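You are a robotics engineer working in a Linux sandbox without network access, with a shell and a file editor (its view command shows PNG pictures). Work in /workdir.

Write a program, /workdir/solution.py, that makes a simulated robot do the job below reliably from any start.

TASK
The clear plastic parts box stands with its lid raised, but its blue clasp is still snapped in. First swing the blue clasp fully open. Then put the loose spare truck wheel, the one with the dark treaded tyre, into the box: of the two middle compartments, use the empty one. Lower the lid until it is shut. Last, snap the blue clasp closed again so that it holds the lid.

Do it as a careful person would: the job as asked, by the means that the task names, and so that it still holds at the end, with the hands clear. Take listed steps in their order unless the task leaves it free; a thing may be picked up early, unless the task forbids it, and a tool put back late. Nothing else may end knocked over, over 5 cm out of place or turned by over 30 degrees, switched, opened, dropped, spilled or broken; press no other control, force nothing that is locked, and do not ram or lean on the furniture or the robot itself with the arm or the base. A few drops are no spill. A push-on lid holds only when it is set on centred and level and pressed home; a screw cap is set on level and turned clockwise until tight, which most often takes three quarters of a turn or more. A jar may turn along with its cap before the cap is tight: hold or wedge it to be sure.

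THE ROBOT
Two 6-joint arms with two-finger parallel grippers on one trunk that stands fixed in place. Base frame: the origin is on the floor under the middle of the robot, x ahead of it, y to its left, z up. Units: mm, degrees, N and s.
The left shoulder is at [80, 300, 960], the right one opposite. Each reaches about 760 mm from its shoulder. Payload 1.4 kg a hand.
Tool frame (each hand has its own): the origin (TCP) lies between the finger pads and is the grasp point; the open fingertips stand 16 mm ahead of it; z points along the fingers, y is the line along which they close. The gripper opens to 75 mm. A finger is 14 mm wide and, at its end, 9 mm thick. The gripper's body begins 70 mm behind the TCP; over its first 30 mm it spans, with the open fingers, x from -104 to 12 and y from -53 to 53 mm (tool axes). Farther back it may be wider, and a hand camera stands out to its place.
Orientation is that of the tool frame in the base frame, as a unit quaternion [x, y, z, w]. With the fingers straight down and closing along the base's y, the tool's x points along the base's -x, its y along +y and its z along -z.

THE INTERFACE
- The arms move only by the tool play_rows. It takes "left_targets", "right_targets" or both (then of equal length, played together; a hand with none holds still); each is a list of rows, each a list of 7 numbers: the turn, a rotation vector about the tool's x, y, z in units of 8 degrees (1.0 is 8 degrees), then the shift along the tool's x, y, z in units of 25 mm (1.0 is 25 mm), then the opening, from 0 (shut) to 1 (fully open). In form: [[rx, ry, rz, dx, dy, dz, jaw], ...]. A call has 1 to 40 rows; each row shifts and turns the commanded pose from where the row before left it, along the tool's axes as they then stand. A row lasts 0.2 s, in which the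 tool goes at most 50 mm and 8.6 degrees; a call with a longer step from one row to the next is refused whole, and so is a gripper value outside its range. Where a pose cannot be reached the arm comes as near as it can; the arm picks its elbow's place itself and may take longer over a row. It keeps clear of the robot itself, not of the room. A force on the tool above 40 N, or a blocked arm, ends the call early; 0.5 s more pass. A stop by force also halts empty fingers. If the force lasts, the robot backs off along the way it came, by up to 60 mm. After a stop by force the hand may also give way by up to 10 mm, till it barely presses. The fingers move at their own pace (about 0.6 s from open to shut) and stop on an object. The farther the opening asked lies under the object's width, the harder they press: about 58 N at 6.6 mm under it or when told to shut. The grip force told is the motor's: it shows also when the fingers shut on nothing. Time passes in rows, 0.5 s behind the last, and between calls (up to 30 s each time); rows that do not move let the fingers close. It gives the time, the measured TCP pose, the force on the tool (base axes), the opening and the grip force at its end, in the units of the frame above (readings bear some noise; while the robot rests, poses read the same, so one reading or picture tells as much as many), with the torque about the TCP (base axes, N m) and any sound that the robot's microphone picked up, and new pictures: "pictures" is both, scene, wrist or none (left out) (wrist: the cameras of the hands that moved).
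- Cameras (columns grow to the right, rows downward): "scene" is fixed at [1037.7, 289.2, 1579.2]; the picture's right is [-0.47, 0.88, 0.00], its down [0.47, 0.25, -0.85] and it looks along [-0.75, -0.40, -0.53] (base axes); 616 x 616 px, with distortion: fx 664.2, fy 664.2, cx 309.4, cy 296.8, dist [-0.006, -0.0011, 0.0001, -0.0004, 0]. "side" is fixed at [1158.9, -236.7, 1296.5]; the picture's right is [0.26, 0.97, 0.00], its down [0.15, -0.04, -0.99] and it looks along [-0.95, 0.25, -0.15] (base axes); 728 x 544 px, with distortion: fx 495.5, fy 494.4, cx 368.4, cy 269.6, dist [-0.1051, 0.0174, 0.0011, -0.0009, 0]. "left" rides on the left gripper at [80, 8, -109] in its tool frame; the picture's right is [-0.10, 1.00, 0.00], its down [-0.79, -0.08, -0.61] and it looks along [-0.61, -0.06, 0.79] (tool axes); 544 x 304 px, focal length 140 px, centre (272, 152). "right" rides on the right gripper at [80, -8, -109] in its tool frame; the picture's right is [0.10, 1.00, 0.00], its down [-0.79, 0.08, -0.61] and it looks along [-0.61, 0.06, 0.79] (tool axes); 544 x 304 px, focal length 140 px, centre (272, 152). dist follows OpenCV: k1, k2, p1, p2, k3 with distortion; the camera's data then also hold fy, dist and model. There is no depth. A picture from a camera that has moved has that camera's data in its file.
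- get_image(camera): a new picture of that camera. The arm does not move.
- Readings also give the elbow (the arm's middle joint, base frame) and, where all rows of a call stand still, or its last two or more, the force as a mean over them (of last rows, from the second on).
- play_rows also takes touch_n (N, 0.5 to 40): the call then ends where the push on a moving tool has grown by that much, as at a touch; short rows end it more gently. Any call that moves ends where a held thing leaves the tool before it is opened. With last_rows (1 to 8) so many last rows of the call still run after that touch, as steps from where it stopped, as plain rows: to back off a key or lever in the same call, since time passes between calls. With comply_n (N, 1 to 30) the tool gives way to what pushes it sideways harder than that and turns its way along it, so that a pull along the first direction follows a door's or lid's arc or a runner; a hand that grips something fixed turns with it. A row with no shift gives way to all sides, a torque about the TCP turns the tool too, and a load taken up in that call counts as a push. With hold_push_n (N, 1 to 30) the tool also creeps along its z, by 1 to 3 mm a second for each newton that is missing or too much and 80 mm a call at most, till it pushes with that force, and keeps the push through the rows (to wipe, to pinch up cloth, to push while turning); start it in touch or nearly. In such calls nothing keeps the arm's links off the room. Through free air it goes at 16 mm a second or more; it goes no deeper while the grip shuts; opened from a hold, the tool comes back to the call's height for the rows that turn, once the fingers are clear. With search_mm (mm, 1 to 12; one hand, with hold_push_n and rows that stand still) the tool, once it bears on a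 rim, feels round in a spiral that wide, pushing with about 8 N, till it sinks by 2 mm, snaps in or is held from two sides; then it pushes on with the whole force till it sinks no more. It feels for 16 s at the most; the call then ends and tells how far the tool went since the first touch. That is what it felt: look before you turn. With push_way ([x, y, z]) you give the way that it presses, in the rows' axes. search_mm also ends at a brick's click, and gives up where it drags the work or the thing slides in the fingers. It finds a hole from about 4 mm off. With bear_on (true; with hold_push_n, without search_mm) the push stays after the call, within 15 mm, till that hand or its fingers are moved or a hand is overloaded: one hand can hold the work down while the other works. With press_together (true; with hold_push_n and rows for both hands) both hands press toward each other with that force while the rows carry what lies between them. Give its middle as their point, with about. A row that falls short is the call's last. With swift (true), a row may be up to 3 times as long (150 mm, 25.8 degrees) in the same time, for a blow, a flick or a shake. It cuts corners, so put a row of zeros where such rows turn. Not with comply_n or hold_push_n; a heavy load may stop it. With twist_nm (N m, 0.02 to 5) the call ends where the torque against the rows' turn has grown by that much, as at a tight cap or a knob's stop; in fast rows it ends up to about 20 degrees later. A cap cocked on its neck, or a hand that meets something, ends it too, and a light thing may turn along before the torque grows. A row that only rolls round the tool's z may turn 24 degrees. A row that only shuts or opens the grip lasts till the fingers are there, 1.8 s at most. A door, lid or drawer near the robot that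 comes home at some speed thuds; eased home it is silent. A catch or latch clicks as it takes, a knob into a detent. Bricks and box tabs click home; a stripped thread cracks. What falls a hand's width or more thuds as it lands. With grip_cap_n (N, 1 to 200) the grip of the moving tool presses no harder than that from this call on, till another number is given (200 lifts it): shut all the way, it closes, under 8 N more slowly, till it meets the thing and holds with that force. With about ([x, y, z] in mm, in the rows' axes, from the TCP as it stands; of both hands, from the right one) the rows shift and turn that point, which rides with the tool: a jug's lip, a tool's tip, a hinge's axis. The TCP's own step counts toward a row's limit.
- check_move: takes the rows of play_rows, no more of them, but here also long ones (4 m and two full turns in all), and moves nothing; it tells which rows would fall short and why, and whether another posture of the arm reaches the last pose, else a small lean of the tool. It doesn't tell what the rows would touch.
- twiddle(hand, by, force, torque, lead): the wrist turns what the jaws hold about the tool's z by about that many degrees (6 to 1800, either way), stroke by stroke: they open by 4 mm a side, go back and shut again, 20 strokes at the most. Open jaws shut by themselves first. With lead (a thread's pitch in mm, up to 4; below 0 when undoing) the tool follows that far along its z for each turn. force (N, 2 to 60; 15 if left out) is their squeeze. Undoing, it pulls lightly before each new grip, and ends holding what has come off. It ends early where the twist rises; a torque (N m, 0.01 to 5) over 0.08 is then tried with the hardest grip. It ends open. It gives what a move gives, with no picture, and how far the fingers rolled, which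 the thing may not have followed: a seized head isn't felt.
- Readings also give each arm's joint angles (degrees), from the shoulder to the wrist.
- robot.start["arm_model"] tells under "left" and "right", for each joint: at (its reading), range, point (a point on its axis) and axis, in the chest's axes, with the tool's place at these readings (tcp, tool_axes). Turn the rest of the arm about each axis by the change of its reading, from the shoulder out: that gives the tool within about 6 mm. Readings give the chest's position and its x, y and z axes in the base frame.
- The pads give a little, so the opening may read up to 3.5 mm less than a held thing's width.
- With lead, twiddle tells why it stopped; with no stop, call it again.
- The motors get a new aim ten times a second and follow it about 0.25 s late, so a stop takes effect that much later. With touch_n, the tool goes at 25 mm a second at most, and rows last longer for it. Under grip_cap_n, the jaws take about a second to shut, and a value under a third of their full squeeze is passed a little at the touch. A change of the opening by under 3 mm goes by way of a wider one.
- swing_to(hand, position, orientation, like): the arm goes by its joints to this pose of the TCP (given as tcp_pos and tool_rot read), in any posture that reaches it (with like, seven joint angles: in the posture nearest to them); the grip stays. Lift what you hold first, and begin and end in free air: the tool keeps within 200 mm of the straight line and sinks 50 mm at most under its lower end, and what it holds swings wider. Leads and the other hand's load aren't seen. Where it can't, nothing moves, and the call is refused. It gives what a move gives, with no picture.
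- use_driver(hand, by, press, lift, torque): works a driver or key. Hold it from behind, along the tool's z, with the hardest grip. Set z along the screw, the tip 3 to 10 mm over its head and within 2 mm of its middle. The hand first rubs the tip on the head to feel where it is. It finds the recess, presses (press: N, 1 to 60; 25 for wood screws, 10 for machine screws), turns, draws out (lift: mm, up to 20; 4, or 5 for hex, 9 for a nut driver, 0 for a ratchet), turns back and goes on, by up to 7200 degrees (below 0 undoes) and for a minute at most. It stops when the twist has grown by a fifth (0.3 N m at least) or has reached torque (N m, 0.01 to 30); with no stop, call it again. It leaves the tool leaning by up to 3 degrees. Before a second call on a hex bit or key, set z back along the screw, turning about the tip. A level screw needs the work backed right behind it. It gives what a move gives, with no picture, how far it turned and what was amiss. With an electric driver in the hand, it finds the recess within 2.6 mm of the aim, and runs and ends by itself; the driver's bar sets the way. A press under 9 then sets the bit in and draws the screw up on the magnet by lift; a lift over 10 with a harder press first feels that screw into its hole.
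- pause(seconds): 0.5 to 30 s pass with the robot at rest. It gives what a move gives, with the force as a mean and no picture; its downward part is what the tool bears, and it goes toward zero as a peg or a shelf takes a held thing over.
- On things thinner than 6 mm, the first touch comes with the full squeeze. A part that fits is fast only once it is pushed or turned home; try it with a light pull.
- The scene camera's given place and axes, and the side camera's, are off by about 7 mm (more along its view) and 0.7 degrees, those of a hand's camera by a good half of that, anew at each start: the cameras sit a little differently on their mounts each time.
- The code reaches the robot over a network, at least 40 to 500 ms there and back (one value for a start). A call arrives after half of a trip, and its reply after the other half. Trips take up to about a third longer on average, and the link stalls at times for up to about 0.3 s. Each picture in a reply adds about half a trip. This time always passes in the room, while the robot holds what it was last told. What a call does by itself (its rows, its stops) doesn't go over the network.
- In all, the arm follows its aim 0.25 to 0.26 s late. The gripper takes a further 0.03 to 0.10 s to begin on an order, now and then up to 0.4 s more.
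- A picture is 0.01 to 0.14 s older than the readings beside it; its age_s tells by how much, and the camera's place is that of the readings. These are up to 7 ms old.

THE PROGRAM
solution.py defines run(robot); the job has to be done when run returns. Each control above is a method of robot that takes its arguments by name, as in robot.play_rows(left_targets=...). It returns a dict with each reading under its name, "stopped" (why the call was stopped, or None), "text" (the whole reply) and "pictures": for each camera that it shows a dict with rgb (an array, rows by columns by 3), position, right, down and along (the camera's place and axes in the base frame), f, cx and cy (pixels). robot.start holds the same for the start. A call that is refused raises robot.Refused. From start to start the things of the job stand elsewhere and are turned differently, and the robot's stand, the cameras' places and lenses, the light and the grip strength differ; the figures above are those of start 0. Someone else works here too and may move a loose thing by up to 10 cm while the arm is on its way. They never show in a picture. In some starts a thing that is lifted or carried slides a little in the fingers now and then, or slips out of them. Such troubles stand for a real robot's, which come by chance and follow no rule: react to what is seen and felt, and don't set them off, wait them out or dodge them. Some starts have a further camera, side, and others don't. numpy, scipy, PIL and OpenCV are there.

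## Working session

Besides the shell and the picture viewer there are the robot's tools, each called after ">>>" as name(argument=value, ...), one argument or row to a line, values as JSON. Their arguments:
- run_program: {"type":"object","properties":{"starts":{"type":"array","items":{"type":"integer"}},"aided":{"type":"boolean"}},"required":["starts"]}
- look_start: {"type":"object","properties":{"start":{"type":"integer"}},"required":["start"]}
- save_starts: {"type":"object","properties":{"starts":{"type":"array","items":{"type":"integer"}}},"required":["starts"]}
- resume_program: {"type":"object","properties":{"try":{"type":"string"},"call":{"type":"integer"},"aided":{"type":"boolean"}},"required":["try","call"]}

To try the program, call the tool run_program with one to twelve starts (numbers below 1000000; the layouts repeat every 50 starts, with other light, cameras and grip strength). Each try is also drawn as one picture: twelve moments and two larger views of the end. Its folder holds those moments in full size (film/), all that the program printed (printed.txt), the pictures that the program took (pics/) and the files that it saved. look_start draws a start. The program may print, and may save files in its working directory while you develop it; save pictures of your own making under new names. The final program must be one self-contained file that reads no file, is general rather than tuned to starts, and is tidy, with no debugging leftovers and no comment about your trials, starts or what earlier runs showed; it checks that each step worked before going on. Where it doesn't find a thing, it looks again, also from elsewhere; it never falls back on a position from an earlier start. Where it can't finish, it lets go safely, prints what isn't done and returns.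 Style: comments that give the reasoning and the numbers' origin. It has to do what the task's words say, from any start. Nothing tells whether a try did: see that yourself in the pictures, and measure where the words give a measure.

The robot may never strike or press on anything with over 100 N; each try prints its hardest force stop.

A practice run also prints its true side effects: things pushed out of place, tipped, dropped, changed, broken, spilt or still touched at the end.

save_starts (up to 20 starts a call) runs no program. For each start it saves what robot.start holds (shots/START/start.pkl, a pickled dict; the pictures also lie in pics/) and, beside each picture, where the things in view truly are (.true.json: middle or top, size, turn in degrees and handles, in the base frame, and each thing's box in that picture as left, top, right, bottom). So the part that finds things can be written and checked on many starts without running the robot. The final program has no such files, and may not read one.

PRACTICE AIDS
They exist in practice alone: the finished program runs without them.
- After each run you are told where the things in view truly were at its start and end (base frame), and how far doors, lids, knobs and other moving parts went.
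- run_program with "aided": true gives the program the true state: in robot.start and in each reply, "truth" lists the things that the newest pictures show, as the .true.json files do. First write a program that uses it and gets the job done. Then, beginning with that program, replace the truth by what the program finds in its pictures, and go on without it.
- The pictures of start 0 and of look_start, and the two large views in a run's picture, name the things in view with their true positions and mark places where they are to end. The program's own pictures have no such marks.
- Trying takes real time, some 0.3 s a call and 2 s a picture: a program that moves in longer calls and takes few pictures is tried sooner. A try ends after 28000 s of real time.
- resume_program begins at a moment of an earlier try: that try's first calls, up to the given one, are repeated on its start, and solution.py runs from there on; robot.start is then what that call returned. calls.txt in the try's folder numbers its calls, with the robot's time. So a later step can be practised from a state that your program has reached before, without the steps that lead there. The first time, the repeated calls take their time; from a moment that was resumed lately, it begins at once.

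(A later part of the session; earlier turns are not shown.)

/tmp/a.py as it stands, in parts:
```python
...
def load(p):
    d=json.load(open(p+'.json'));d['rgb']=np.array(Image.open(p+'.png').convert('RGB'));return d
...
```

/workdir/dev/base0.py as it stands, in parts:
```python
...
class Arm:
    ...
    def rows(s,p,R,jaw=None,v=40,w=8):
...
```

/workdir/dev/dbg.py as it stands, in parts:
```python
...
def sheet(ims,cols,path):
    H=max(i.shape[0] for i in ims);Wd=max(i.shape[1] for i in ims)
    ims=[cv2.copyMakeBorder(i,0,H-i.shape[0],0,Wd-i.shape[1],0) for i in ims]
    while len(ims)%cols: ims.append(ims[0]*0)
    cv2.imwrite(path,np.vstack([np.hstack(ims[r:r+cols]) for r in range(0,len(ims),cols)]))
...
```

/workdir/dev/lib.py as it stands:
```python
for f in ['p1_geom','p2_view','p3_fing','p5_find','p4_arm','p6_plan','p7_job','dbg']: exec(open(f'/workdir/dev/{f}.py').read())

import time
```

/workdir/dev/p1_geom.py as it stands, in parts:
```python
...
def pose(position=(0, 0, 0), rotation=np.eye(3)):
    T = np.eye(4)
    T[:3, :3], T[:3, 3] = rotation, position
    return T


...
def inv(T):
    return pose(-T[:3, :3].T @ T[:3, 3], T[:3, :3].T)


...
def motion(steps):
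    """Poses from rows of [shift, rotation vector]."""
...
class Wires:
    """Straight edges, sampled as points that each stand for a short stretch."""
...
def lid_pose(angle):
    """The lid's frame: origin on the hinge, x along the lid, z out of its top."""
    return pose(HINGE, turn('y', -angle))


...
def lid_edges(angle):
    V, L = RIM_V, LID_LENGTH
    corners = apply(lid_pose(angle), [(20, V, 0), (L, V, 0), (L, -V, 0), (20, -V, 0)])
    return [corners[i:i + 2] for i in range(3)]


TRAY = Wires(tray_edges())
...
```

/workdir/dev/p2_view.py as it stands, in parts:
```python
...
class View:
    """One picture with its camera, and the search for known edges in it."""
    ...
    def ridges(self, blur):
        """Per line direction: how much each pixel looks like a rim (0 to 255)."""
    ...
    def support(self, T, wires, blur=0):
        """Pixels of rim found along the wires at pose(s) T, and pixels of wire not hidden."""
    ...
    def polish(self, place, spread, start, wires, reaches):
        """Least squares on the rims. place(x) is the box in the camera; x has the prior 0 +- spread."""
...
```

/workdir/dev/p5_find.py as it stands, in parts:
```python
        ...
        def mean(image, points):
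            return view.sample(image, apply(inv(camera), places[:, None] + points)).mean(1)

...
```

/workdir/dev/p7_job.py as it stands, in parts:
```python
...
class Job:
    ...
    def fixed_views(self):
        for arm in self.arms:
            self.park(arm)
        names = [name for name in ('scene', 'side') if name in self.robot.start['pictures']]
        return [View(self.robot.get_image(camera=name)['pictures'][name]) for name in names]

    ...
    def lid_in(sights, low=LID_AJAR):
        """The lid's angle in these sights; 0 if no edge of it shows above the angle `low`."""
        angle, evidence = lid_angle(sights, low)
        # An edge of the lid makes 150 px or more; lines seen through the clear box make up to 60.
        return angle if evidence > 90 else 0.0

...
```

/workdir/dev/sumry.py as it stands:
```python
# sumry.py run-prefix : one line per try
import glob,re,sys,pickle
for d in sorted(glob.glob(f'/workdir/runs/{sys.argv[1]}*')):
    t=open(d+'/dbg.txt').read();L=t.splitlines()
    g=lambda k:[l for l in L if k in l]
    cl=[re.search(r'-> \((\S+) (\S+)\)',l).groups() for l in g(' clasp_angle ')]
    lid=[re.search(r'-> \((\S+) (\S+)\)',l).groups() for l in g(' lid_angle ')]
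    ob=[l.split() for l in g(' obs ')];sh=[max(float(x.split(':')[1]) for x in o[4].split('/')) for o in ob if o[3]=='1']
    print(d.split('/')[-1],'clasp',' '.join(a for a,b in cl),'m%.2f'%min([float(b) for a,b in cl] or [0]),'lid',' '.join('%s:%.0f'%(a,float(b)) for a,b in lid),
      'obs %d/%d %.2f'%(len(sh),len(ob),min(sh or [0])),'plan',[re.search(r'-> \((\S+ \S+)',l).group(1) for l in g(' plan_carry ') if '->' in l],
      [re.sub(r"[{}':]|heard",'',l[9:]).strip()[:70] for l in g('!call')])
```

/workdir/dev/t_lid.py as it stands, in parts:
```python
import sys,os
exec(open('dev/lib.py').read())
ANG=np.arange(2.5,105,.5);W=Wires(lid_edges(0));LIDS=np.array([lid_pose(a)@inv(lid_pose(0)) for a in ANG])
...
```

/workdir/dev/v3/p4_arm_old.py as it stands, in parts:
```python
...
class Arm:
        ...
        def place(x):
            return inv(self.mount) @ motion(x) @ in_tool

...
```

>>> run_program(
  starts=[341,500612,600068,600078,600058,11,16,600024,600088,31],
)

```text
start 341: the program ran to its end; ended at 312 s after 148 calls; force stops 0; side effects: none; picture: runs/031_start341/film.png
truly, at the start (base frame, mm): parts box clasp middle [407.0, 90.0, 891.0], turned to 0.0 degrees (shut 0.0, open 70.0); spare truck wheel middle [647.0, 213.0, 874.0], turned -125.0 degrees; middle right compartment top [492.0, -37.0, 863.0], turned -148.0 degrees; parts box lid middle [600.0, -125.0, 1042.0], turned to 85.0 degrees (shut 0.0, open 105.0); nut middle [529.0, 116.0, 868.0], turned -147.0 degrees; washer middle [444.0, 78.0, 865.0], turned -147.0 degrees; nut middle [518.0, 91.0, 868.0], turned -122.0 degrees; nut middle [508.0, 65.0, 868.0], turned -97.0 degrees; washer middle [441.0, 44.0, 865.0], turned -147.0 degrees; washer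 middle [439.0, 9.0, 865.0], turned -147.0 degrees; blue spare wheel hub middle [616.0, -95.0, 873.0], turned -127.0 degrees; clear parts box middle [530.0, -13.0, 878.0], turned -148.0 degrees; ball bearing middle [576.0, 28.0, 867.0], turned -147.0 degrees; ball bearing middle [562.0, -5.0, 867.0], turned -147.0 degrees; grey spare wheel hub middle [621.0, -45.0, 873.0], turned -147.0 degrees; white USB test lamp middle [747.0, 218.0, 864.0], turned 105.0 degrees
truly, at the end (base frame, mm): parts box clasp middle [409.0, 88.0, 891.0], turned to 0.0 degrees (shut 0.0, open 70.0); spare truck wheel middle [502.0, -42.0, 878.0], turned -125.0 degrees; middle right compartment top [494.0, -39.0, 863.0], turned -148.0 degrees; parts box lid middle [531.0, -14.0, 898.0], turned to -0.0 degrees (shut 0.0, open 105.0); washer middle [446.0, 76.0, 865.0], turned -146.0 degrees; nut middle [531.0, 114.0, 868.0], turned -147.0 degrees; nut middle [520.0, 88.0, 868.0], turned -122.0 degrees; washer middle [443.0, 41.0, 865.0], turned -147.0 degrees
truly, parts that move: parts box clasp turns from 0 (shut) to 70 (open) degrees: 0 at the start, 0 to 70 on the way, 0 at the end; parts box lid turns from 0 (shut) to 105 (open) degrees: 85 at the start, -0 to 85 on the way, -0 at the end
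Done.

start 500612: the program ran to its end; ended at 353 s after 147 calls; force stops 0; side effects: none; picture: runs/031_start500612/film.png
truly, at the start (base frame, mm): parts box clasp middle [407.0, 52.0, 891.0], turned to 0.0 degrees (shut 0.0, open 70.0); spare truck wheel middle [532.0, 216.0, 874.0], turned 16.0 degrees; middle right compartment top [492.0, -75.0, 863.0], turned -148.0 degrees; parts box lid middle [600.0, -163.0, 1042.0], turned to 85.0 degrees (shut 0.0, open 105.0); nut middle [529.0, 78.0, 868.0], turned -147.0 degrees; washer middle [444.0, 40.0, 865.0], turned -147.0 degrees; nut middle [518.0, 53.0, 868.0], turned -122.0 degrees; blue spare wheel hub middle [616.0, -133.0, 873.0], turned -127.0 degrees; washer middle [439.0, -29.0, 865.0], turned -147.0 degrees; clear parts box middle [530.0, -51.0, 878.0], turned -148.0 degrees; nut middle [508.0, 27.0, 868.0], turned -97.0 degrees; washer middle [441.0, 6.0, 865.0], turned -147.0 degrees; ball bearing middle [562.0, -43.0, 867.0], turned -147.0 degrees; grey spare wheel hub middle [621.0, -83.0, 873.0], turned -147.0 degrees; ball bearing middle [576.0, -10.0, 867.0], turned -147.0 degrees; sponge middle [745.0, -300.0, 876.0]
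truly, at the end (base frame, mm): parts box clasp middle [413.0, 51.0, 891.0], turned to 0.1 degrees (shut 0.0, open 70.0); spare truck wheel middle [505.0, -82.0, 878.0], turned 14.0 degrees; middle right compartment top [497.0, -77.0, 863.0], turned -149.0 degrees; parts box lid middle [534.0, -52.0, 898.0], turned to -0.0 degrees (shut 0.0, open 105.0); washer middle [448.0, 37.0, 865.0], turned -147.0 degrees
truly, parts that move: parts box clasp turns from 0 (shut) to 70 (open) degrees: 0 at the start, 0 to 70 on the way, 0.1 at the end; parts box lid turns from 0 (shut) to 105 (open) degrees: 85 at the start, -0 to 85 on the way, -0 at the end
Done.

start 600068: the program ran to its end; ended at 313 s after 152 calls; force stops 0; side effects: none; picture: runs/031_start600068/film.png
truly, at the start (base frame, mm): parts box clasp middle [407.0, 59.0, 891.0], turned to 0.0 degrees (shut 0.0, open 70.0); spare truck wheel middle [470.0, 260.0, 874.0], turned -21.0 degrees; middle right compartment top [492.0, -68.0, 863.0], turned -148.0 degrees; parts box lid middle [600.0, -156.0, 1042.0], turned to 85.0 degrees (shut 0.0, open 105.0); nut middle [529.0, 85.0, 868.0], turned -147.0 degrees; washer middle [444.0, 47.0, 865.0], turned -147.0 degrees; nut middle [518.0, 60.0, 868.0], turned -122.0 degrees; blue spare wheel hub middle [616.0, -126.0, 873.0], turned -127.0 degrees; washer middle [439.0, -22.0, 865.0], turned -147.0 degrees; nut middle [508.0, 34.0, 868.0], turned -97.0 degrees; washer middle [441.0, 13.0, 865.0], turned -147.0 degrees; clear parts box middle [530.0, -44.0, 878.0], turned -148.0 degrees; ball bearing middle [562.0, -36.0, 867.0], turned -147.0 degrees; grey spare wheel hub middle [621.0, -76.0, 873.0], turned -147.0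 degrees; ball bearing middle [576.0, -3.0, 867.0], turned -147.0 degrees; failed grey print with shifted layers middle [706.0, 481.0, 867.0], turned 164.0 degrees
truly, at the end (base frame, mm): parts box clasp middle [410.0, 60.0, 891.0], turned to 0.0 degrees (shut 0.0, open 70.0); spare truck wheel middle [500.0, -71.0, 878.0], turned -28.0 degrees; middle right compartment top [493.0, -68.0, 863.0], turned -149.0 degrees; parts box lid middle [530.0, -43.0, 898.0], turned to -0.0 degrees (shut 0.0, open 105.0); washer middle [445.0, 47.0, 865.0], turned -147.0 degrees; nut middle [530.0, 84.0, 868.0], turned -147.0 degrees
truly, parts that move: parts box clasp turns from 0 (shut) to 70 (open) degrees: 0 at the start, 0 to 70 on the way, 0 at the end; parts box lid turns from 0 (shut) to 105 (open) degrees: 85 at the start, -0 to 85 on the way, -0 at the end
Trying to snap the clasp closed: the left hand does not see the box.
Done.

start 600078: the program ran to its end; ended at 315 s after 131 calls; force stops 0; side effects: none; picture: runs/031_start600078/film.png
truly, at the start (base frame, mm): parts box clasp middle [357.0, -44.0, 891.0], turned to 0.0 degrees (shut 0.0, open 70.0); spare truck wheel middle [423.0, 209.0, 874.0], turned 77.0 degrees; middle right compartment top [442.0, -171.0, 863.0], turned -148.0 degrees; parts box lid middle [550.0, -259.0, 1042.0], turned to 85.0 degrees (shut 0.0, open 105.0); washer middle [389.0, -125.0, 865.0], turned -147.0 degrees; washer middle [391.0, -90.0, 865.0], turned -147.0 degrees; clear parts box middle [480.0, -147.0, 878.0], turned -148.0 degrees; washer middle [394.0, -56.0, 865.0], turned -147.0 degrees; ball bearing middle [512.0, -139.0, 867.0], turned -147.0 degrees; blue spare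 wheel hub middle [566.0, -229.0, 873.0], turned -127.0 degrees; nut middle [458.0, -69.0, 868.0], turned -97.0 degrees; grey spare wheel hub middle [571.0, -179.0, 873.0], turned -147.0 degrees; ball bearing middle [526.0, -106.0, 867.0], turned -147.0 degrees; nut middle [468.0, -43.0, 868.0], turned -122.0 degrees; nut middle [479.0, -18.0, 868.0], turned -147.0 degrees; white USB test lamp middle [697.0, 84.0, 864.0], turned 105.0 degrees
truly, at the end (base frame, mm): parts box clasp middle [361.0, -48.0, 891.0], turned to 0.0 degrees (shut 0.0, open 70.0); spare truck wheel middle [431.0, -171.0, 878.0], turned 55.0 degrees; middle right compartment top [446.0, -174.0, 863.0], turned -148.0 degrees; parts box lid middle [483.0, -149.0, 898.0], turned to -0.0 degrees (shut 0.0, open 105.0); washer middle [393.0, -128.0, 865.0], turned -146.0 degrees; clear parts box middle [484.0, -151.0, 878.0], turned -148.0 degrees; blue spare wheel hub middle [570.0, -232.0, 873.0], turned -126.0 degrees; washer middle [395.0, -94.0, 865.0], turned -146.0 degrees; ball bearing middle [515.0, -143.0, 867.0], turned -146.0 degrees; grey spare wheel hub middle [575.0, -182.0, 873.0], turned -146.0 degrees; washer middle [397.0, -60.0, 865.0], turned -146.0 degrees; nut middle [462.0, -72.0, 868.0], turned -96.0 degrees; ball bearing middle [530.0, -110.0, 867.0], turned -146.0 degrees
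truly, parts that move: parts box clasp turns from 0 (shut) to 70 (open) degrees: 0 at the start, 0 to 70 on the way, 0 at the end; parts box lid turns from 0 (shut) to 105 (open) degrees: 85 at the start, -0 to 85 on the way, -0 at the end
Done.

start 600058: the program ran to its end; ended at 331 s after 143 calls; force stops 0; side effects: none; picture: runs/031_start600058/film.png
truly, at the start (base frame, mm): parts box clasp middle [453.0, 53.0, 891.0], turned to 0.0 degrees (shut 0.0, open 70.0); spare truck wheel middle [519.0, 243.0, 874.0], turned -64.0 degrees; middle right compartment top [538.0, -74.0, 863.0], turned -148.0 degrees; parts box lid middle [646.0, -162.0, 1042.0], turned to 85.0 degrees (shut 0.0, open 105.0); washer middle [490.0, 41.0, 865.0], turned -147.0 degrees; nut middle [575.0, 79.0, 868.0], turned -147.0 degrees; washer middle [485.0, -28.0, 865.0], turned -147.0 degrees; nut middle [564.0, 54.0, 868.0], turned -122.0 degrees; clear parts box middle [576.0, -50.0, 878.0], turned -148.0 degrees; washer middle [487.0, 7.0, 865.0], turned -147.0 degrees; blue spare wheel hub middle [662.0, -132.0, 873.0], turned -127.0 degrees; nut middle [554.0, 28.0, 868.0], turned -97.0 degrees; ball bearing middle [608.0, -42.0, 867.0], turned -147.0 degrees; grey spare wheel hub middle [667.0, -82.0, 873.0], turned -147.0 degrees; sponge middle [745.0, -350.0, 876.0]; ball bearing middle [622.0, -9.0, 867.0], turned -147.0 degrees
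truly, at the end (base frame, mm): parts box clasp middle [452.0, 50.0, 891.0], turned to 0.0 degrees (shut 0.0, open 70.0); spare truck wheel middle [543.0, -80.0, 878.0], turned -91.0 degrees; middle right compartment top [538.0, -76.0, 863.0], turned -147.0 degrees; parts box lid middle [575.0, -50.0, 898.0], turned to -0.0 degrees (shut 0.0, open 105.0)
truly, parts that move: parts box clasp turns from 0 (shut) to 70 (open) degrees: 0 at the start, 0 to 70 on the way, 0 at the end; parts box lid turns from 0 (shut) to 105 (open) degrees: 85 at the start, -0 to 85 on the way, -0 at the end
Done.

start 11: the program ran to its end; ended at 354 s after 168 calls; force stops 0; side effects: none; picture: runs/031_start11/film.png
truly, at the start (base frame, mm): parts box clasp middle [407.0, -56.0, 891.0], turned to 0.0 degrees (shut 0.0, open 70.0); spare truck wheel middle [623.0, 80.0, 874.0], turned 71.0 degrees; middle right compartment top [492.0, -183.0, 863.0], turned -148.0 degrees; parts box lid middle [600.0, -271.0, 1042.0], turned to 85.0 degrees (shut 0.0, open 105.0); washer middle [439.0, -137.0, 865.0], turned -147.0 degrees; washer middle [441.0, -102.0, 865.0], turned -147.0 degrees; clear parts box middle [530.0, -159.0, 878.0], turned -148.0 degrees; washer middle [444.0, -68.0, 865.0], turned -147.0 degrees; ball bearing middle [562.0, -151.0, 867.0], turned -147.0 degrees; nut middle [508.0, -81.0, 868.0], turned -97.0 degrees; blue spare wheel hub middle [616.0, -241.0, 873.0], turned -127.0 degrees; nut middle [518.0, -55.0, 868.0], turned -122.0 degrees; ball bearing middle [576.0, -118.0, 867.0], turned -147.0 degrees; grey spare wheel hub middle [621.0, -191.0, 873.0], turned -147.0 degrees; nut middle [529.0, -30.0, 868.0], turned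 -147.0 degrees; failed grey print with shifted layers middle [706.0, 531.0, 867.0], turned 164.0 degrees
truly, at the end (base frame, mm): parts box clasp middle [415.0, -65.0, 891.0], turned to 0.0 degrees (shut 0.0, open 70.0); spare truck wheel middle [506.0, -192.0, 878.0], turned 36.0 degrees; middle right compartment top [498.0, -192.0, 863.0], turned -149.0 degrees; parts box lid middle [535.0, -167.0, 898.0], turned to -0.0 degrees (shut 0.0, open 105.0); washer middle [446.0, -145.0, 865.0], turned -147.0 degrees; washer middle [449.0, -111.0, 865.0], turned -147.0 degrees; clear parts box middle [537.0, -169.0, 878.0], turned -149.0 degrees; blue spare wheel hub middle [622.0, -251.0, 873.0], turned -127.0 degrees; ball bearing middle [568.0, -161.0, 867.0], turned -147.0 degrees; washer middle [451.0, -76.0, 865.0], turned -147.0 degrees; grey spare wheel hub middle [626.0, -201.0, 873.0], turned -147.0 degrees; nut middle [515.0, -90.0, 868.0], turned -97.0 degrees
truly, parts that move: parts box clasp turns from 0 (shut) to 70 (open) degrees: 0 at the start, 0 to 70 on the way, 0 at the end; parts box lid turns from 0 (shut) to 105 (open) degrees: 85 at the start, -0 to 85 on the way, -0 at the end
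Done.

start 16: the program ran to its end; ended at 299 s after 149 calls; force stops 0; side effects: none; picture: runs/031_start16/film.png
truly, at the start (base frame, mm): parts box clasp middle [407.0, -92.0, 891.0], turned to 0.0 degrees (shut 0.0, open 70.0); spare truck wheel middle [516.0, 51.0, 874.0], turned 166.0 degrees; middle right compartment top [492.0, -219.0, 863.0], turned -148.0 degrees; parts box lid middle [600.0, -307.0, 1042.0], turned to 85.0 degrees (shut 0.0, open 105.0); washer middle [439.0, -173.0, 865.0], turned -147.0 degrees; washer middle [441.0, -138.0, 865.0], turned -147.0 degrees; clear parts box middle [530.0, -195.0, 878.0], turned -148.0 degrees; ball bearing middle [562.0, -187.0, 867.0], turned -147.0 degrees; washer middle [444.0, -104.0, 865.0], turned -147.0 degrees; nut middle [508.0, -117.0, 868.0], turned -97.0 degrees; blue spare wheel hub middle [616.0, -277.0, 873.0], turned -127.0 degrees; ball bearing middle [576.0, -154.0, 867.0], turned -147.0 degrees; grey spare wheel hub middle [621.0, -227.0, 873.0], turned -147.0 degrees; nut middle [518.0, -91.0, 868.0], turned -122.0 degrees; nut middle [529.0, -66.0, 868.0], turned -147.0 degrees; sponge middle [745.0, -350.0, 876.0]
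truly, at the end (base frame, mm): parts box clasp middle [408.0, -90.0, 891.0], turned to 0.1 degrees (shut 0.0, open 70.0); spare truck wheel middle [499.0, -219.0, 878.0], turned 123.0 degrees; middle right compartment top [492.0, -217.0, 863.0], turned -149.0 degrees; parts box lid middle [529.0, -192.0, 898.0], turned to -0.0 degrees (shut 0.0, open 105.0); washer middle [439.0, -171.0, 865.0], turned -147.0 degrees; washer middle [442.0, -136.0, 865.0], turned -147.0 degrees; clear parts box middle [530.0, -194.0, 878.0], turned -149.0 degrees; blue spare wheel hub middle [616.0, -276.0, 873.0], turned -127.0 degrees; washer middle [444.0, -102.0, 865.0], turned -147.0 degrees; ball bearing middle [562.0, -186.0, 867.0], turned -147.0 degrees; nut middle [508.0, -115.0, 868.0], turned -97.0 degrees; grey spare wheel hub middle [620.0, -226.0, 873.0], turned -147.0 degrees; ball bearing middle [577.0, -153.0, 867.0], turned -147.0 degrees; nut middle [519.0, -90.0, 868.0], turned -122.0 degrees
truly, parts that move: parts box clasp turns from 0 (shut) to 70 (open) degrees: 0 at the start, 0 to 70 on the way, 0.1 at the end; parts box lid turns from 0 (shut) to 105 (open) degrees: 85 at the start, -0 to 85 on the way, -0 at the end
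Done.

start 600024: the program ran to its end; ended at 303 s after 143 calls; force stops 0; side effects: none; picture: runs/031_start600024/film.png
truly, at the start (base frame, mm): parts box clasp middle [357.0, -60.0, 891.0], turned to 0.0 degrees (shut 0.0, open 70.0); spare truck wheel middle [413.0, 87.0, 874.0], turned -118.0 degrees; middle right compartment top [442.0, -187.0, 863.0], turned -148.0 degrees; parts box lid middle [550.0, -275.0, 1042.0], turned to 85.0 degrees (shut 0.0, open 105.0); washer middle [389.0, -141.0, 865.0], turned -147.0 degrees; washer middle [391.0, -106.0, 865.0], turned -147.0 degrees; clear parts box middle [480.0, -163.0, 878.0], turned -148.0 degrees; washer middle [394.0, -72.0, 865.0], turned -147.0 degrees; ball bearing middle [512.0, -155.0, 867.0], turned -147.0 degrees; nut middle [458.0, -85.0, 868.0], turned -97.0 degrees; blue spare wheel hub middle [566.0, -245.0, 873.0], turned -127.0 degrees; ball bearing middle [526.0, -122.0, 867.0], turned -147.0 degrees; grey spare wheel hub middle [571.0, -195.0, 873.0], turned -147.0 degrees; nut middle [468.0, -59.0, 868.0], turned -122.0 degrees; nut middle [479.0, -34.0, 868.0], turned -147.0 degrees; white USB test lamp middle [697.0, 68.0, 864.0], turned 105.0 degrees
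truly, at the end (base frame, mm): parts box clasp middle [359.0, -62.0, 891.0], turned to 0.0 degrees (shut 0.0, open 70.0); spare truck wheel middle [451.0, -189.0, 878.0], turned -164.0 degrees; middle right compartment top [445.0, -188.0, 863.0], turned -148.0 degrees; parts box lid middle [481.0, -163.0, 898.0], turned to -0.0 degrees (shut 0.0, open 105.0); washer middle [392.0, -142.0, 865.0], turned -146.0 degrees; clear parts box middle [483.0, -164.0, 878.0], turned -148.0 degrees; washer middle [394.0, -108.0, 865.0], turned -146.0 degrees; blue spare wheel hub middle [569.0, -246.0, 873.0], turned -126.0 degrees; ball bearing middle [514.0, -156.0, 867.0], turned -146.0 degrees; washer middle [396.0, -73.0, 865.0], turned -146.0 degrees; grey spare wheel hub middle [573.0, -196.0, 873.0], turned -146.0 degrees; nut middle [460.0, -86.0, 868.0], turned -96.0 degrees; ball bearing middle [528.0, -123.0, 867.0], turned -146.0 degrees
truly, parts that move: parts box clasp turns from 0 (shut) to 70 (open) degrees: 0 at the start, 0 to 70 on the way, 0 at the end; parts box lid turns from 0 (shut) to 105 (open) degrees: 85 at the start, -0 to 85 on the way, -0 at the end
Done.

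start 600088: the program ran to its end; ended at 283 s after 144 calls; force stops 0; side effects: none; picture: runs/031_start600088/film.png
truly, at the start (base frame, mm): parts box clasp middle [407.0, 19.0, 891.0], turned to 0.0 degrees (shut 0.0, open 70.0); spare truck wheel middle [582.0, 259.0, 874.0], turned -157.0 degrees; middle right compartment top [492.0, -108.0, 863.0], turned -148.0 degrees; parts box lid middle [600.0, -196.0, 1042.0], turned to 85.0 degrees (shut 0.0, open 105.0); washer middle [439.0, -62.0, 865.0], turned -147.0 degrees; clear parts box middle [530.0, -84.0, 878.0], turned -148.0 degrees; blue spare wheel hub middle [616.0, -166.0, 873.0], turned -127.0 degrees; washer middle [441.0, -27.0, 865.0], turned -147.0 degrees; ball bearing middle [562.0, -76.0, 867.0], turned -147.0 degrees; grey spare wheel hub middle [621.0, -116.0, 873.0], turned -147.0 degrees; nut middle [529.0, 45.0, 868.0], turned -147.0 degrees; washer middle [444.0, 7.0, 865.0], turned -147.0 degrees; nut middle [518.0, 20.0, 868.0], turned -122.0 degrees; ball bearing middle [576.0, -43.0, 867.0], turned -147.0 degrees; nut middle [508.0, -6.0, 868.0], turned -97.0 degrees; sponge middle [745.0, -250.0, 876.0]
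truly, at the end (base frame, mm): parts box clasp middle [409.0, 17.0, 891.0], turned to 0.0 degrees (shut 0.0, open 70.0); spare truck wheel middle [488.0, -112.0, 878.0], turned -166.0 degrees; middle right compartment top [494.0, -110.0, 863.0], turned -148.0 degrees; parts box lid middle [531.0, -84.0, 898.0], turned to -0.0 degrees (shut 0.0, open 105.0); washer middle [442.0, -63.0, 865.0], turned -146.0 degrees
truly, parts that move: parts box clasp turns from 0 (shut) to 70 (open) degrees: 0 at the start, 0 to 70 on the way, 0 at the end; parts box lid turns from 0 (shut) to 105 (open) degrees: 85 at the start, -0 to 85 on the way, -0 at the end
Done.

start 31: the program ran to its end; ended at 289 s after 143 calls; force stops 0; side effects: none; picture: runs/031_start31/film.png
truly, at the start (base frame, mm): parts box clasp middle [407.0, 131.0, 891.0], turned to 0.0 degrees (shut 0.0, open 70.0); spare truck wheel middle [533.0, 401.0, 874.0], turned 83.0 degrees; middle right compartment top [492.0, 4.0, 863.0], turned -148.0 degrees; parts box lid middle [600.0, -84.0, 1042.0], turned to 85.0 degrees (shut 0.0, open 105.0); washer middle [444.0, 119.0, 865.0], turned -147.0 degrees; nut middle [529.0, 157.0, 868.0], turned -147.0 degrees; nut middle [518.0, 132.0, 868.0], turned -122.0 degrees; washer middle [441.0, 85.0, 865.0], turned -147.0 degrees; nut middle [508.0, 106.0, 868.0], turned -97.0 degrees; washer middle [439.0, 50.0, 865.0], turned -147.0 degrees; ball bearing middle [576.0, 69.0, 867.0], turned -147.0 degrees; clear parts box middle [530.0, 28.0, 878.0], turned -148.0 degrees; ball bearing middle [562.0, 36.0, 867.0], turned -147.0 degrees; blue spare wheel hub middle [616.0, -54.0, 873.0], turned -127.0 degrees; sponge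 middle [745.0, -300.0, 876.0]; white USB test lamp middle [747.0, 259.0, 864.0], turned 105.0 degrees
truly, at the end (base frame, mm): parts box clasp middle [414.0, 134.0, 891.0], turned to 0.0 degrees (shut 0.0, open 70.0); spare truck wheel middle [500.0, 5.0, 878.0], turned 67.0 degrees; middle right compartment top [496.0, 5.0, 863.0], turned -149.0 degrees; parts box lid middle [533.0, 29.0, 898.0], turned to -0.0 degrees (shut 0.0, open 105.0); washer middle [450.0, 121.0, 865.0], turned -148.0 degrees; nut middle [535.0, 157.0, 868.0], turned -148.0 degrees; washer middle [447.0, 86.0, 865.0], turned -148.0 degrees; nut middle [525.0, 132.0, 868.0], turned -123.0 degrees; nut middle [514.0, 107.0, 868.0], turned -98.0 degrees; washer middle [444.0, 52.0, 865.0], turned -148.0 degrees
truly, parts that move: parts box clasp turns from 0 (shut) to 70 (open) degrees: 0 at the start, 0 to 70 on the way, 0 at the end; parts box lid turns from 0 (shut) to 105 (open) degrees: 85 at the start, -0 to 85 on the way, -0 at the end; right catch of the spare battery slides from 0 (shut) to 3 (open) mm: -0 at the start, -0 to -0 on the way, -0 at the end
Done.
```

```bash
cd /workdir; mkdir -p dev/v4; cp dev/p[1-7]_*.py dev/v4/; python3 dev/sumry.py 031 | cut -c1-260; grep " obs " runs/031_start600068/dbg.txt | cut -c1-110; ls runs/031_start600068/pics/*left.png | xargs -n1 basename | tr '\n' ' '
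```

```text
031_start11 clasp 0 36 66 68 66 36 0 m0.91 lid 85.5:14 85.5:84 85:74 84.5:46 84.5:54 28.5:24 17:17 14.5:22 17.5:18 obs 27/27 0.58 plan ['L 45', 'L 45', 'L 40', 'R 35', 'R 35'] ['127  thud', '160  click']
031_start16 clasp 0 38 68 68 68 38 0 m0.89 lid 85.5:16 85:121 85:105 85:87 85:72 26:25 16.5:24 16:25 16.5:30 obs 20/20 0.55 plan ['R 35', 'R 35'] ['101  thud', '143  click']
031_start31 clasp 0 36 68 68 66 44 0 m0.90 lid 85:136 85:172 85.5:70 27:41 17.5:13 16.5:19 21:20 obs 19/20 0.56 plan ['L 30', 'L 30'] ['98  thud', '135  click']
031_start341 clasp 0 36 64 66 62 44 0 m0.72 lid 85.5:148 85.5:287 85.5:139 28.5:30 17.5:35 16:28 16.5:33 obs 19/19 0.43 plan ['L 40', 'L 40'] ['95  thud', '141  click']
031_start500612 clasp 0 36 68 68 64 36 0 m0.91 lid 85:130 85:202 85.5:78 27:28 17.5:13 17:17 17.5:19 obs 21/21 0.60 plan ['L 40', 'L 40', 'L 40'] ['100  thud', '141  click']
031_start600024 clasp 0 36 68 68 68 36 0 m0.93 lid 85:208 85:248 85:40 25.5:29 17.5:29 17.5:26 18:25 obs 21/21 0.53 plan ['R 30', 'R 35', 'R 30'] ['97  thud', '135  click']
031_start600058 clasp 0 36 68 68 68 36 0 m0.91 lid 85:190 85:250 86:93 27.5:35 18:13 17:22 17.5:20 obs 21/21 0.58 plan ['L 45', 'L 45', 'L 45'] ['97  thud', '135  click']
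031_start600068 clasp 0 40 64 70 44 4 m0.80 lid 85:212 85:269 85.5:89 27.5:33 30:7 23:2 23.5:1 obs 19/24 0.40 plan ['L 40', 'L 40', 'L 40'] ['90  thud', '144  click']
031_start600078 clasp 0 40 70 70 44 2 m0.83 lid 85:213 85:249 85.5:66 27:30 17:13 16.5:20 17:19 obs 20/21 0.43 plan ['R 45', 'L 45', 'L 45', 'L 45'] ['85  thud', '123  click']
031_start600088 clasp 0 34 68 70 66 36 0 m0.91 lid 85:189 85:188 86.5:74 27.5:24 17:17 17:29 17:32 obs 19/19 0.58 plan ['L 45', 'L 45'] ['101  thud', '136  click']
7 obs l 1 394:0.50/402:0.51/401:0.50 n2.8 d [-19.1  -6.9 -16.2] at [170.  43.  85.] 
9 obs l 1 361:0.48/358:0.48/358:0.48 n1.5 d [-0.8  2.3 -0.9] at [183.  51.  96.] 
19 obs l 1 384:0.52/396:0.53/396:0.53 n2.9 d [ 1.9  0.3 -0.6] at [188.  49. 100.] 
33 obs l 1 376:0.50/376:0.50/379:0.51 n0.4 d [-0.5  1.   0. ] at [186.  51. 100.] 
37 obs l 1 308:0.40/305:0.39/304:0.39 n1.1 d [1.5 0.7 0. ] at [191.  51. 112.] 
39 obs l 1 777:0.68/777:0.68 n1.5 d [-1.3  2.5  1.6] at [ 255. -110.   96.] 
41 obs l 1 671:0.61/675:0.61 n1.0 d [-0.  -1.   0.2] at [294. -99.  87.] 
43 obs l 1 627:0.60/639:0.61 n1.4 d [-0.4  0.3 -0.9] at [ 295. -100.   65.] 
51 obs l 1 759:0.63/759:0.63/759:0.63 n1.3 d [ 1.1 -5.3 -3. ] at [ 0. 39. 83.] 
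64 obs l 1 804:0.58/804:0.58 n0.8 d [ 0.5  0.1 -0.7] at [-3. 45. 85.] 
67 obs r 1 442:0.55/442:0.55/443:0.55 n1.2 d [ 5.8  8.2 -7.2] at [  5. 200. 165.] 
76 obs r 1 628:0.88/628:0.88 n0.9 d [ 2.9  3.8 -0.3] at [ 49.  80. 213.] 
78 obs r 1 738:0.88/738:0.88 n0.6 d [ 0.3 -0.9 -1. ] at [102.  77. 104.] 
81 obs r 1 769:0.86/769:0.86 n0.4 d [ 0.5 -0.6 -0.5] at [112.  79.  71.] 
94 obs r 1 700:0.62/700:0.62/704:0.63 n1.3 d [-0.8 -0.9 -5.9] at [ 69. 125. 104.] 
98 obs l 1 322:0.44/327:0.45/327:0.45 n1.3 d [0.5 1.3 0.9] at [188.  51. 101.] 
100 obs l 0 294:0.33/290:0.32 n2.1 d [0. 0. 0.] at [185.  51. 124.] 
110 obs l 0 278:0.36/275:0.36/276:0.36 n0.8 d [0. 0. 0.] at [181.  51.  97.] 
112 obs l 0 297:0.39/306:0.40/307:0.40 n0.9 d [0. 0. 0.] at [184.  52. 117.] 
114 obs l 0 282:0.38/282:0.38/286:0.38 n1.2 d [0. 0. 0.] at [185.  80. 107.] 
119 obs l 1 420:0.49/422:0.49/426:0.50 n1.9 d [-27.7  -6.5  -7. ] at [160.  44.  94.] 
121 obs l 1 382:0.51/379:0.50/380:0.50 n2.0 d [-1.7  2.  -1.6] at [183.  54.  94.] 
123 obs l 0 304:0.36/297:0.35 n1.3 d [0. 0. 0.] at [184.  50. 121.] 
150 obs l 1 392:0.53/391:0.53/386:0.52 n0.5 d [ 0.9 -1.6  0.4] at [187.  49. 101.] 
000_left.png 009_left.png 011_left.png 025_left.png 043_left.png 049_left.png 052_left.png 055_left.png 057_left.png 067_left.png 082_left.png 123_left.png 125_left.png 137_left.png 139_left.png 141_left.png 147_left.png 149_left.png 152_left.png 181_left.png 
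```

```bash
cd /workdir; cat > /tmp/d.py <<'E'
exec(open('dev/lib.py').read())
L=pickle.load(open('runs/031_start600068/log.pkl','rb'));rows=[]
for n in(37,110,123):
    e=L[n];p=e['pictures']['left'];v=View(p);c=(slice(85,205),slice(220,390))
    def nn(a):
        a=a[c];a=a-cv2.GaussianBlur(a,(0,0),4);return np.repeat(np.uint8(np.clip(128+a*12,0,255))[...,None],3,2)
    rows.append(np.hstack([p['rgb'][c][...,::-1],nn(v.lines),np.repeat(v.ridges(0).max(0)[c][...,None],3,2)]))
cv2.imwrite('/tmp/m2.png',cv2.resize(np.vstack(rows),None,fx=3,fy=3,interpolation=cv2.INTER_CUBIC))
ims=[]
for r in('11','600024','600078','16'):
    L=pickle.load(open(f'runs/031_start{r}/log.pkl','rb'))
    n=[int(l.split()[0]) for l in open(f'runs/031_start{r}/dbg.txt') if 'lid_angle' in l and l.count('. .')==1 and ' 75' in l.split('->')[0] or ' 74' in l.split('->')[0] and 'lid_angle' in l][-1]
    p=L[n]['pictures']['right'];v=View(p);c=(slice(0,170),slice(205,335))
    ims.append(cv2.resize(np.vstack([p['rgb'][c][...,::-1],np.repeat(v.ridges(0).max(0)[c][...,None],3,2)]),None,fx=2.5,fy=2.5,interpolation=cv2.INTER_CUBIC))
sheet(ims,4,'/tmp/m3.png')
E
python3 /tmp/d.py
```

```text
(no output)
```

View /tmp/m2.png

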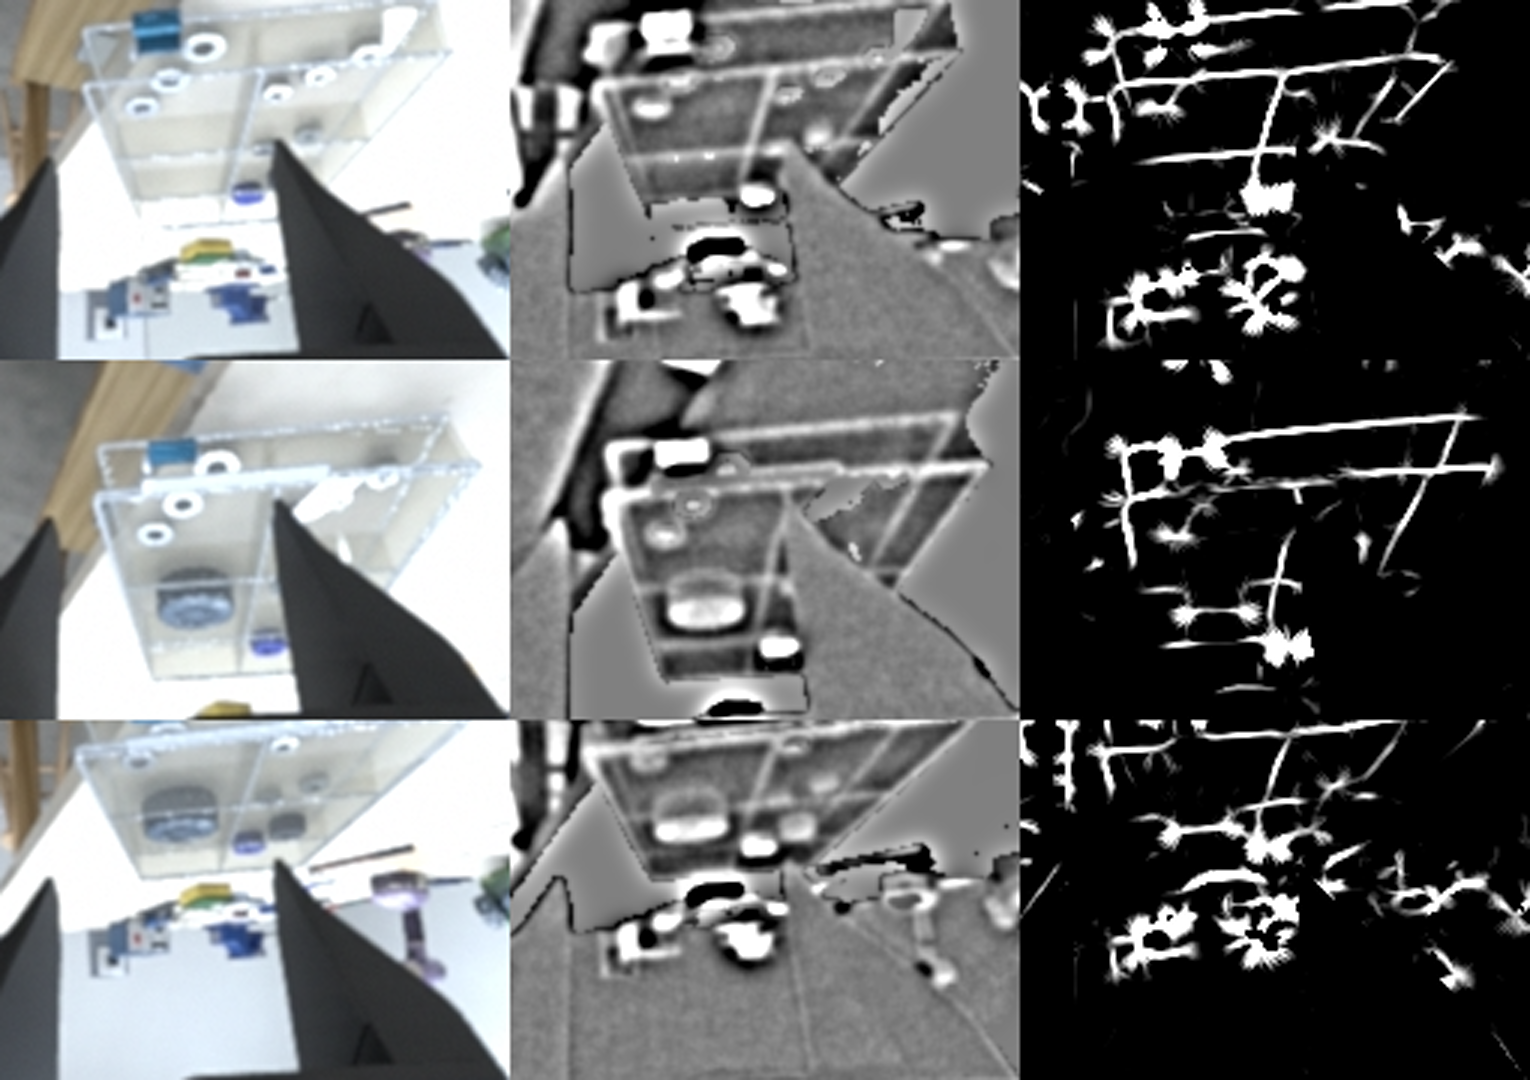

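View /tmp/m3.png

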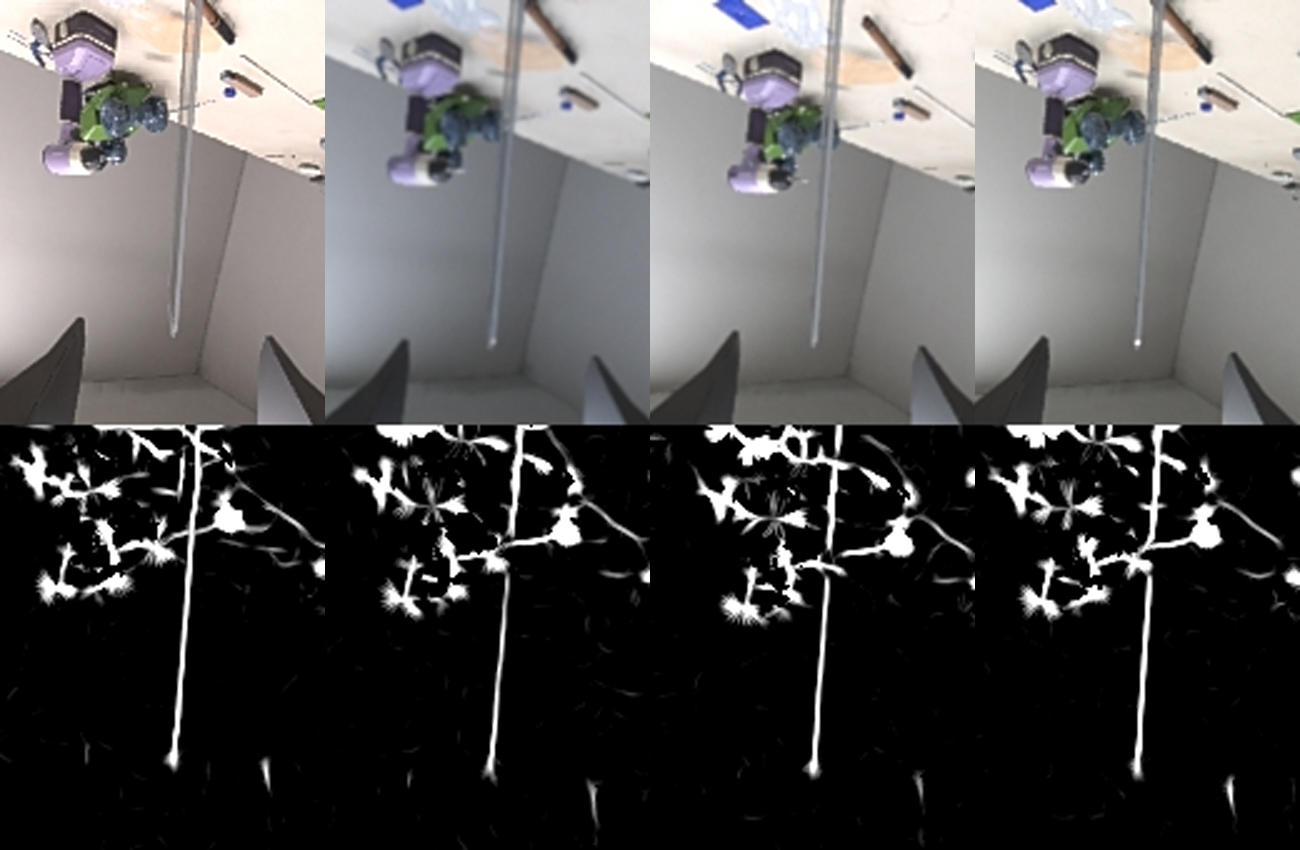

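```bash
cd /workdir; cat > dev/t_wb2.py <<'E'
exec(open('dev/lib.py').read())
import sys,os
S=[]
for r in sorted(glob.glob('runs/031_*')):
    L=pickle.load(open(r+'/log.pkl','rb'))
    for e in L:
        if 'belief' in e and e.get('pictures'):
            box,cam=e['belief'];(side,p),=e['pictures'].items();S.append((os.path.basename(r)[9:],side,p,inv(cam)@box))
bal=balanced
def variant(kind,raw):
    v_rgb=raw.astype(np.float32) if kind=='old' else bal(raw)
    grey=cv2.GaussianBlur(v_rgb.mean(2),(0,0),.7);d=v_rgb[...,2]-v_rgb[...,0];burnt=raw.min(2)>=250 if kind[-1]!='b' else raw[...,2]>=250
    if kind.startswith('const'): d=np.where(burnt,np.float32(-10),d)
    if kind.startswith('min'):
        lo=cv2.erode(cv2.GaussianBlur(np.where(burnt,np.float32(0),d),(0,0),1),np.ones((9,9)));d=np.where(burnt,lo,d)
    return lambda _:(cv2.GaussianBlur(d,(0,0),.6),grey>.33*np.percentile(grey,90))
sets={'0':[('600068 left',[s for s in S if s[:2]==('600068','left')],1),('600078/58',[s for s in S if s[:2] in(('600078','left'),('600058','right'))],1),('341 left',[s for s in S if s[:2]==('341','left')],1),('plain',[s for s in S if s[0] in('11','16','31','600024')][::3],1)],
 '1':[('plain x1.3',[s for s in S if s[0] in('11','16','31','600024')][::3],1.3),('plain cool',[s for s in S if s[0] in('11','16','31','600024')][::3],(.9,1.08,1.3))]}[sys.argv[1]]
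for name,X,gain in sets:
    for kind in('old','now','const','min','constb','minb'):
        R=[]
        for run,side,p,T in X:
            raw=np.uint8(np.clip(np.rint(p['rgb']*np.float32(gain)),0,255));v=View(dict(p,rgb=raw),variant(kind,raw))
            C=pose((0,0,130));place=lambda x:C@motion(x)@inv(C)@T
            x,_=v.polish(place,np.array([4,4,4,1.2,1.2,1.2]),np.zeros(6),TRAY,(4,3,2,2))
            fo,ln=v.support(place(x),TRAY);R.append((fo/max(ln,1),np.linalg.norm(x[:3])))
        R=np.array(R);print('%-12s%-7s n%d share mean %.3f low %s dev med %.2f p90 %.2f'%(name,kind,len(R),R[:,0].mean(),(np.sort(R[:,0])[:4]*100).round(),np.median(R[:,1]),np.percentile(R[:,1],90)),flush=True)
E
export OMP_NUM_THREADS=1 OPENBLAS_NUM_THREADS=1; python3 dev/t_wb2.py 0 > /tmp/0.txt & python3 dev/t_wb2.py 1 > /tmp/1.txt; wait; cat /tmp/0.txt /tmp/1.txt
cat > /tmp/f.py <<'E'
exec(open('dev/lib.py').read())
import os
ANG=np.arange(60,105,.5);W=Wires(lid_edges(0));LIDS=np.array([lid_pose(a)@inv(lid_pose(0)) for a in ANG])
for r in sorted(glob.glob('runs/031_*')):
    L=pickle.load(open(r+'/log.pkl','rb'))
    n=[int(l.split()[0]) for l in open(r+'/dbg.txt') if 'lid_angle' in l and l.count('. .')==1 and len(l.split('->')[0].split(')))')[1].split())==2][-1]
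    box,cam=L[n-2]['belief'];p=L[n]['pictures']['right'];v=View(p);v0=View(L[n-2]['pictures']['right'])
    T=inv(v.pose@inv(v0.pose)@cam)@box;o=[]
    for b in(1,1.5,2.5):
        f,l=v.support(T@LIDS,W,b);c=f-.1*l;a=ANG[c.argmax()];o.append('b%.1f %.1f true %3.0f false %3.0f'%(b,a,c.max(),c[abs(ANG-a)>4].max()))
    print(os.path.basename(r)[9:].ljust(7),' | '.join(o))
E
python3 /tmp/f.py
```

```text
600068 left old     n19 share mean 0.707 low [55. 60. 64. 65.] dev med 1.73 p90 3.71
600068 left now     n19 share mean 0.488 low [33. 35. 36. 38.] dev med 0.28 p90 3.50
600068 left const   n19 share mean 0.619 low [46. 48. 48. 54.] dev med 1.13 p90 3.67
600068 left min     n19 share mean 0.603 low [48. 49. 50. 51.] dev med 1.27 p90 3.29
600068 left constb  n19 share mean 0.581 low [45. 45. 46. 50.] dev med 1.74 p90 3.70
600068 left minb    n19 share mean 0.573 low [47. 48. 49. 49.] dev med 2.20 p90 4.05
600078/58   old     n20 share mean 0.714 low [47. 60. 61. 62.] dev med 0.67 p90 1.36
600078/58   now     n20 share mean 0.589 low [28. 39. 45. 46.] dev med 0.12 p90 0.91
600078/58   const   n20 share mean 0.658 low [41. 51. 52. 57.] dev med 0.41 p90 1.35
600078/58   min     n20 share mean 0.662 low [40. 53. 53. 58.] dev med 0.48 p90 1.37
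600078/58   constb  n20 share mean 0.643 low [42. 44. 47. 48.] dev med 0.88 p90 1.98
600078/58   minb    n20 share mean 0.643 low [40. 45. 46. 51.] dev med 0.97 p90 1.96
341 left    old     n14 share mean 0.392 low [24. 30. 32. 32.] dev med 2.61 p90 3.47
341 left    now     n14 share mean 0.656 low [43. 49. 59. 61.] dev med 0.11 p90 0.40
341 left    const   n14 share mean 0.656 low [43. 49. 59. 61.] dev med 0.11 p90 0.40
341 left    min     n14 share mean 0.656 low [43. 49. 59. 61.] dev med 0.11 p90 0.40
341 left    constb  n14 share mean 0.656 low [43. 49. 59. 61.] dev med 0.11 p90 0.40
341 left    minb    n14 share mean 0.656 low [43. 49. 59. 61.] dev med 0.11 p90 0.40
plain       old     n30 share mean 0.734 low [53. 56. 56. 60.] dev med 0.27 p90 0.88
plain       now     n30 share mean 0.737 low [53. 55. 56. 57.] dev med 0.07 p90 0.40
plain       const   n30 share mean 0.742 low [53. 55. 56. 59.] dev med 0.10 p90 0.40
plain       min     n30 share mean 0.741 low [53. 55. 56. 60.] dev med 0.10 p90 0.51
plain       constb  n30 share mean 0.742 low [53. 55. 56. 61.] dev med 0.14 p90 0.54
plain       minb    n30 share mean 0.741 low [53. 55. 56. 62.] dev med 0.15 p90 0.64
plain x1.3  old     n30 share mean 0.660 low [44. 47. 49. 50.] dev med 1.25 p90 2.08
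plain x1.3  now     n30 share mean 0.595 low [32. 39. 42. 44.] dev med 0.86 p90 2.06
plain x1.3  const   n30 share mean 0.662 low [41. 46. 50. 50.] dev med 1.16 p90 2.20
plain x1.3  min     n30 share mean 0.620 low [32. 36. 42. 47.] dev med 1.78 p90 3.37
plain x1.3  constb  n30 share mean 0.630 low [39. 43. 47. 47.] dev med 1.69 p90 2.76
plain x1.3  minb    n30 share mean 0.587 low [32. 33. 36. 44.] dev med 2.32 p90 4.05
plain cool  old     n30 share mean 0.684 low [48. 49. 53. 56.] dev med 1.49 p90 2.86
plain cool  now     n30 share mean 0.601 low [29. 37. 41. 41.] dev med 0.72 p90 2.17
plain cool  const   n30 share mean 0.601 low [29. 37. 41. 41.] dev med 0.72 p90 2.17
plain cool  min     n30 share mean 0.601 low [29. 37. 41. 41.] dev med 0.72 p90 2.17
plain cool  constb  n30 share mean 0.629 low [41. 41. 47. 48.] dev med 1.70 p90 3.29
plain cool  minb    n30 share mean 0.585 low [29. 32. 37. 37.] dev med 2.21 p90 3.79Traceback (most recent call last):
  File "/tmp/f.py", line 6, in <module>
    n=[int(l.split()[0]) for l in open(r+'/dbg.txt') if 'lid_angle' in l and l.count('. .')==1 and len(l.split('->')[0].split(')))')[1].split())==2][-1]
                                                                                                       ~~~~~~~~~~~~~~~~~~~~~~~~~~~~~^^^
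IndexError: list index out of range
```

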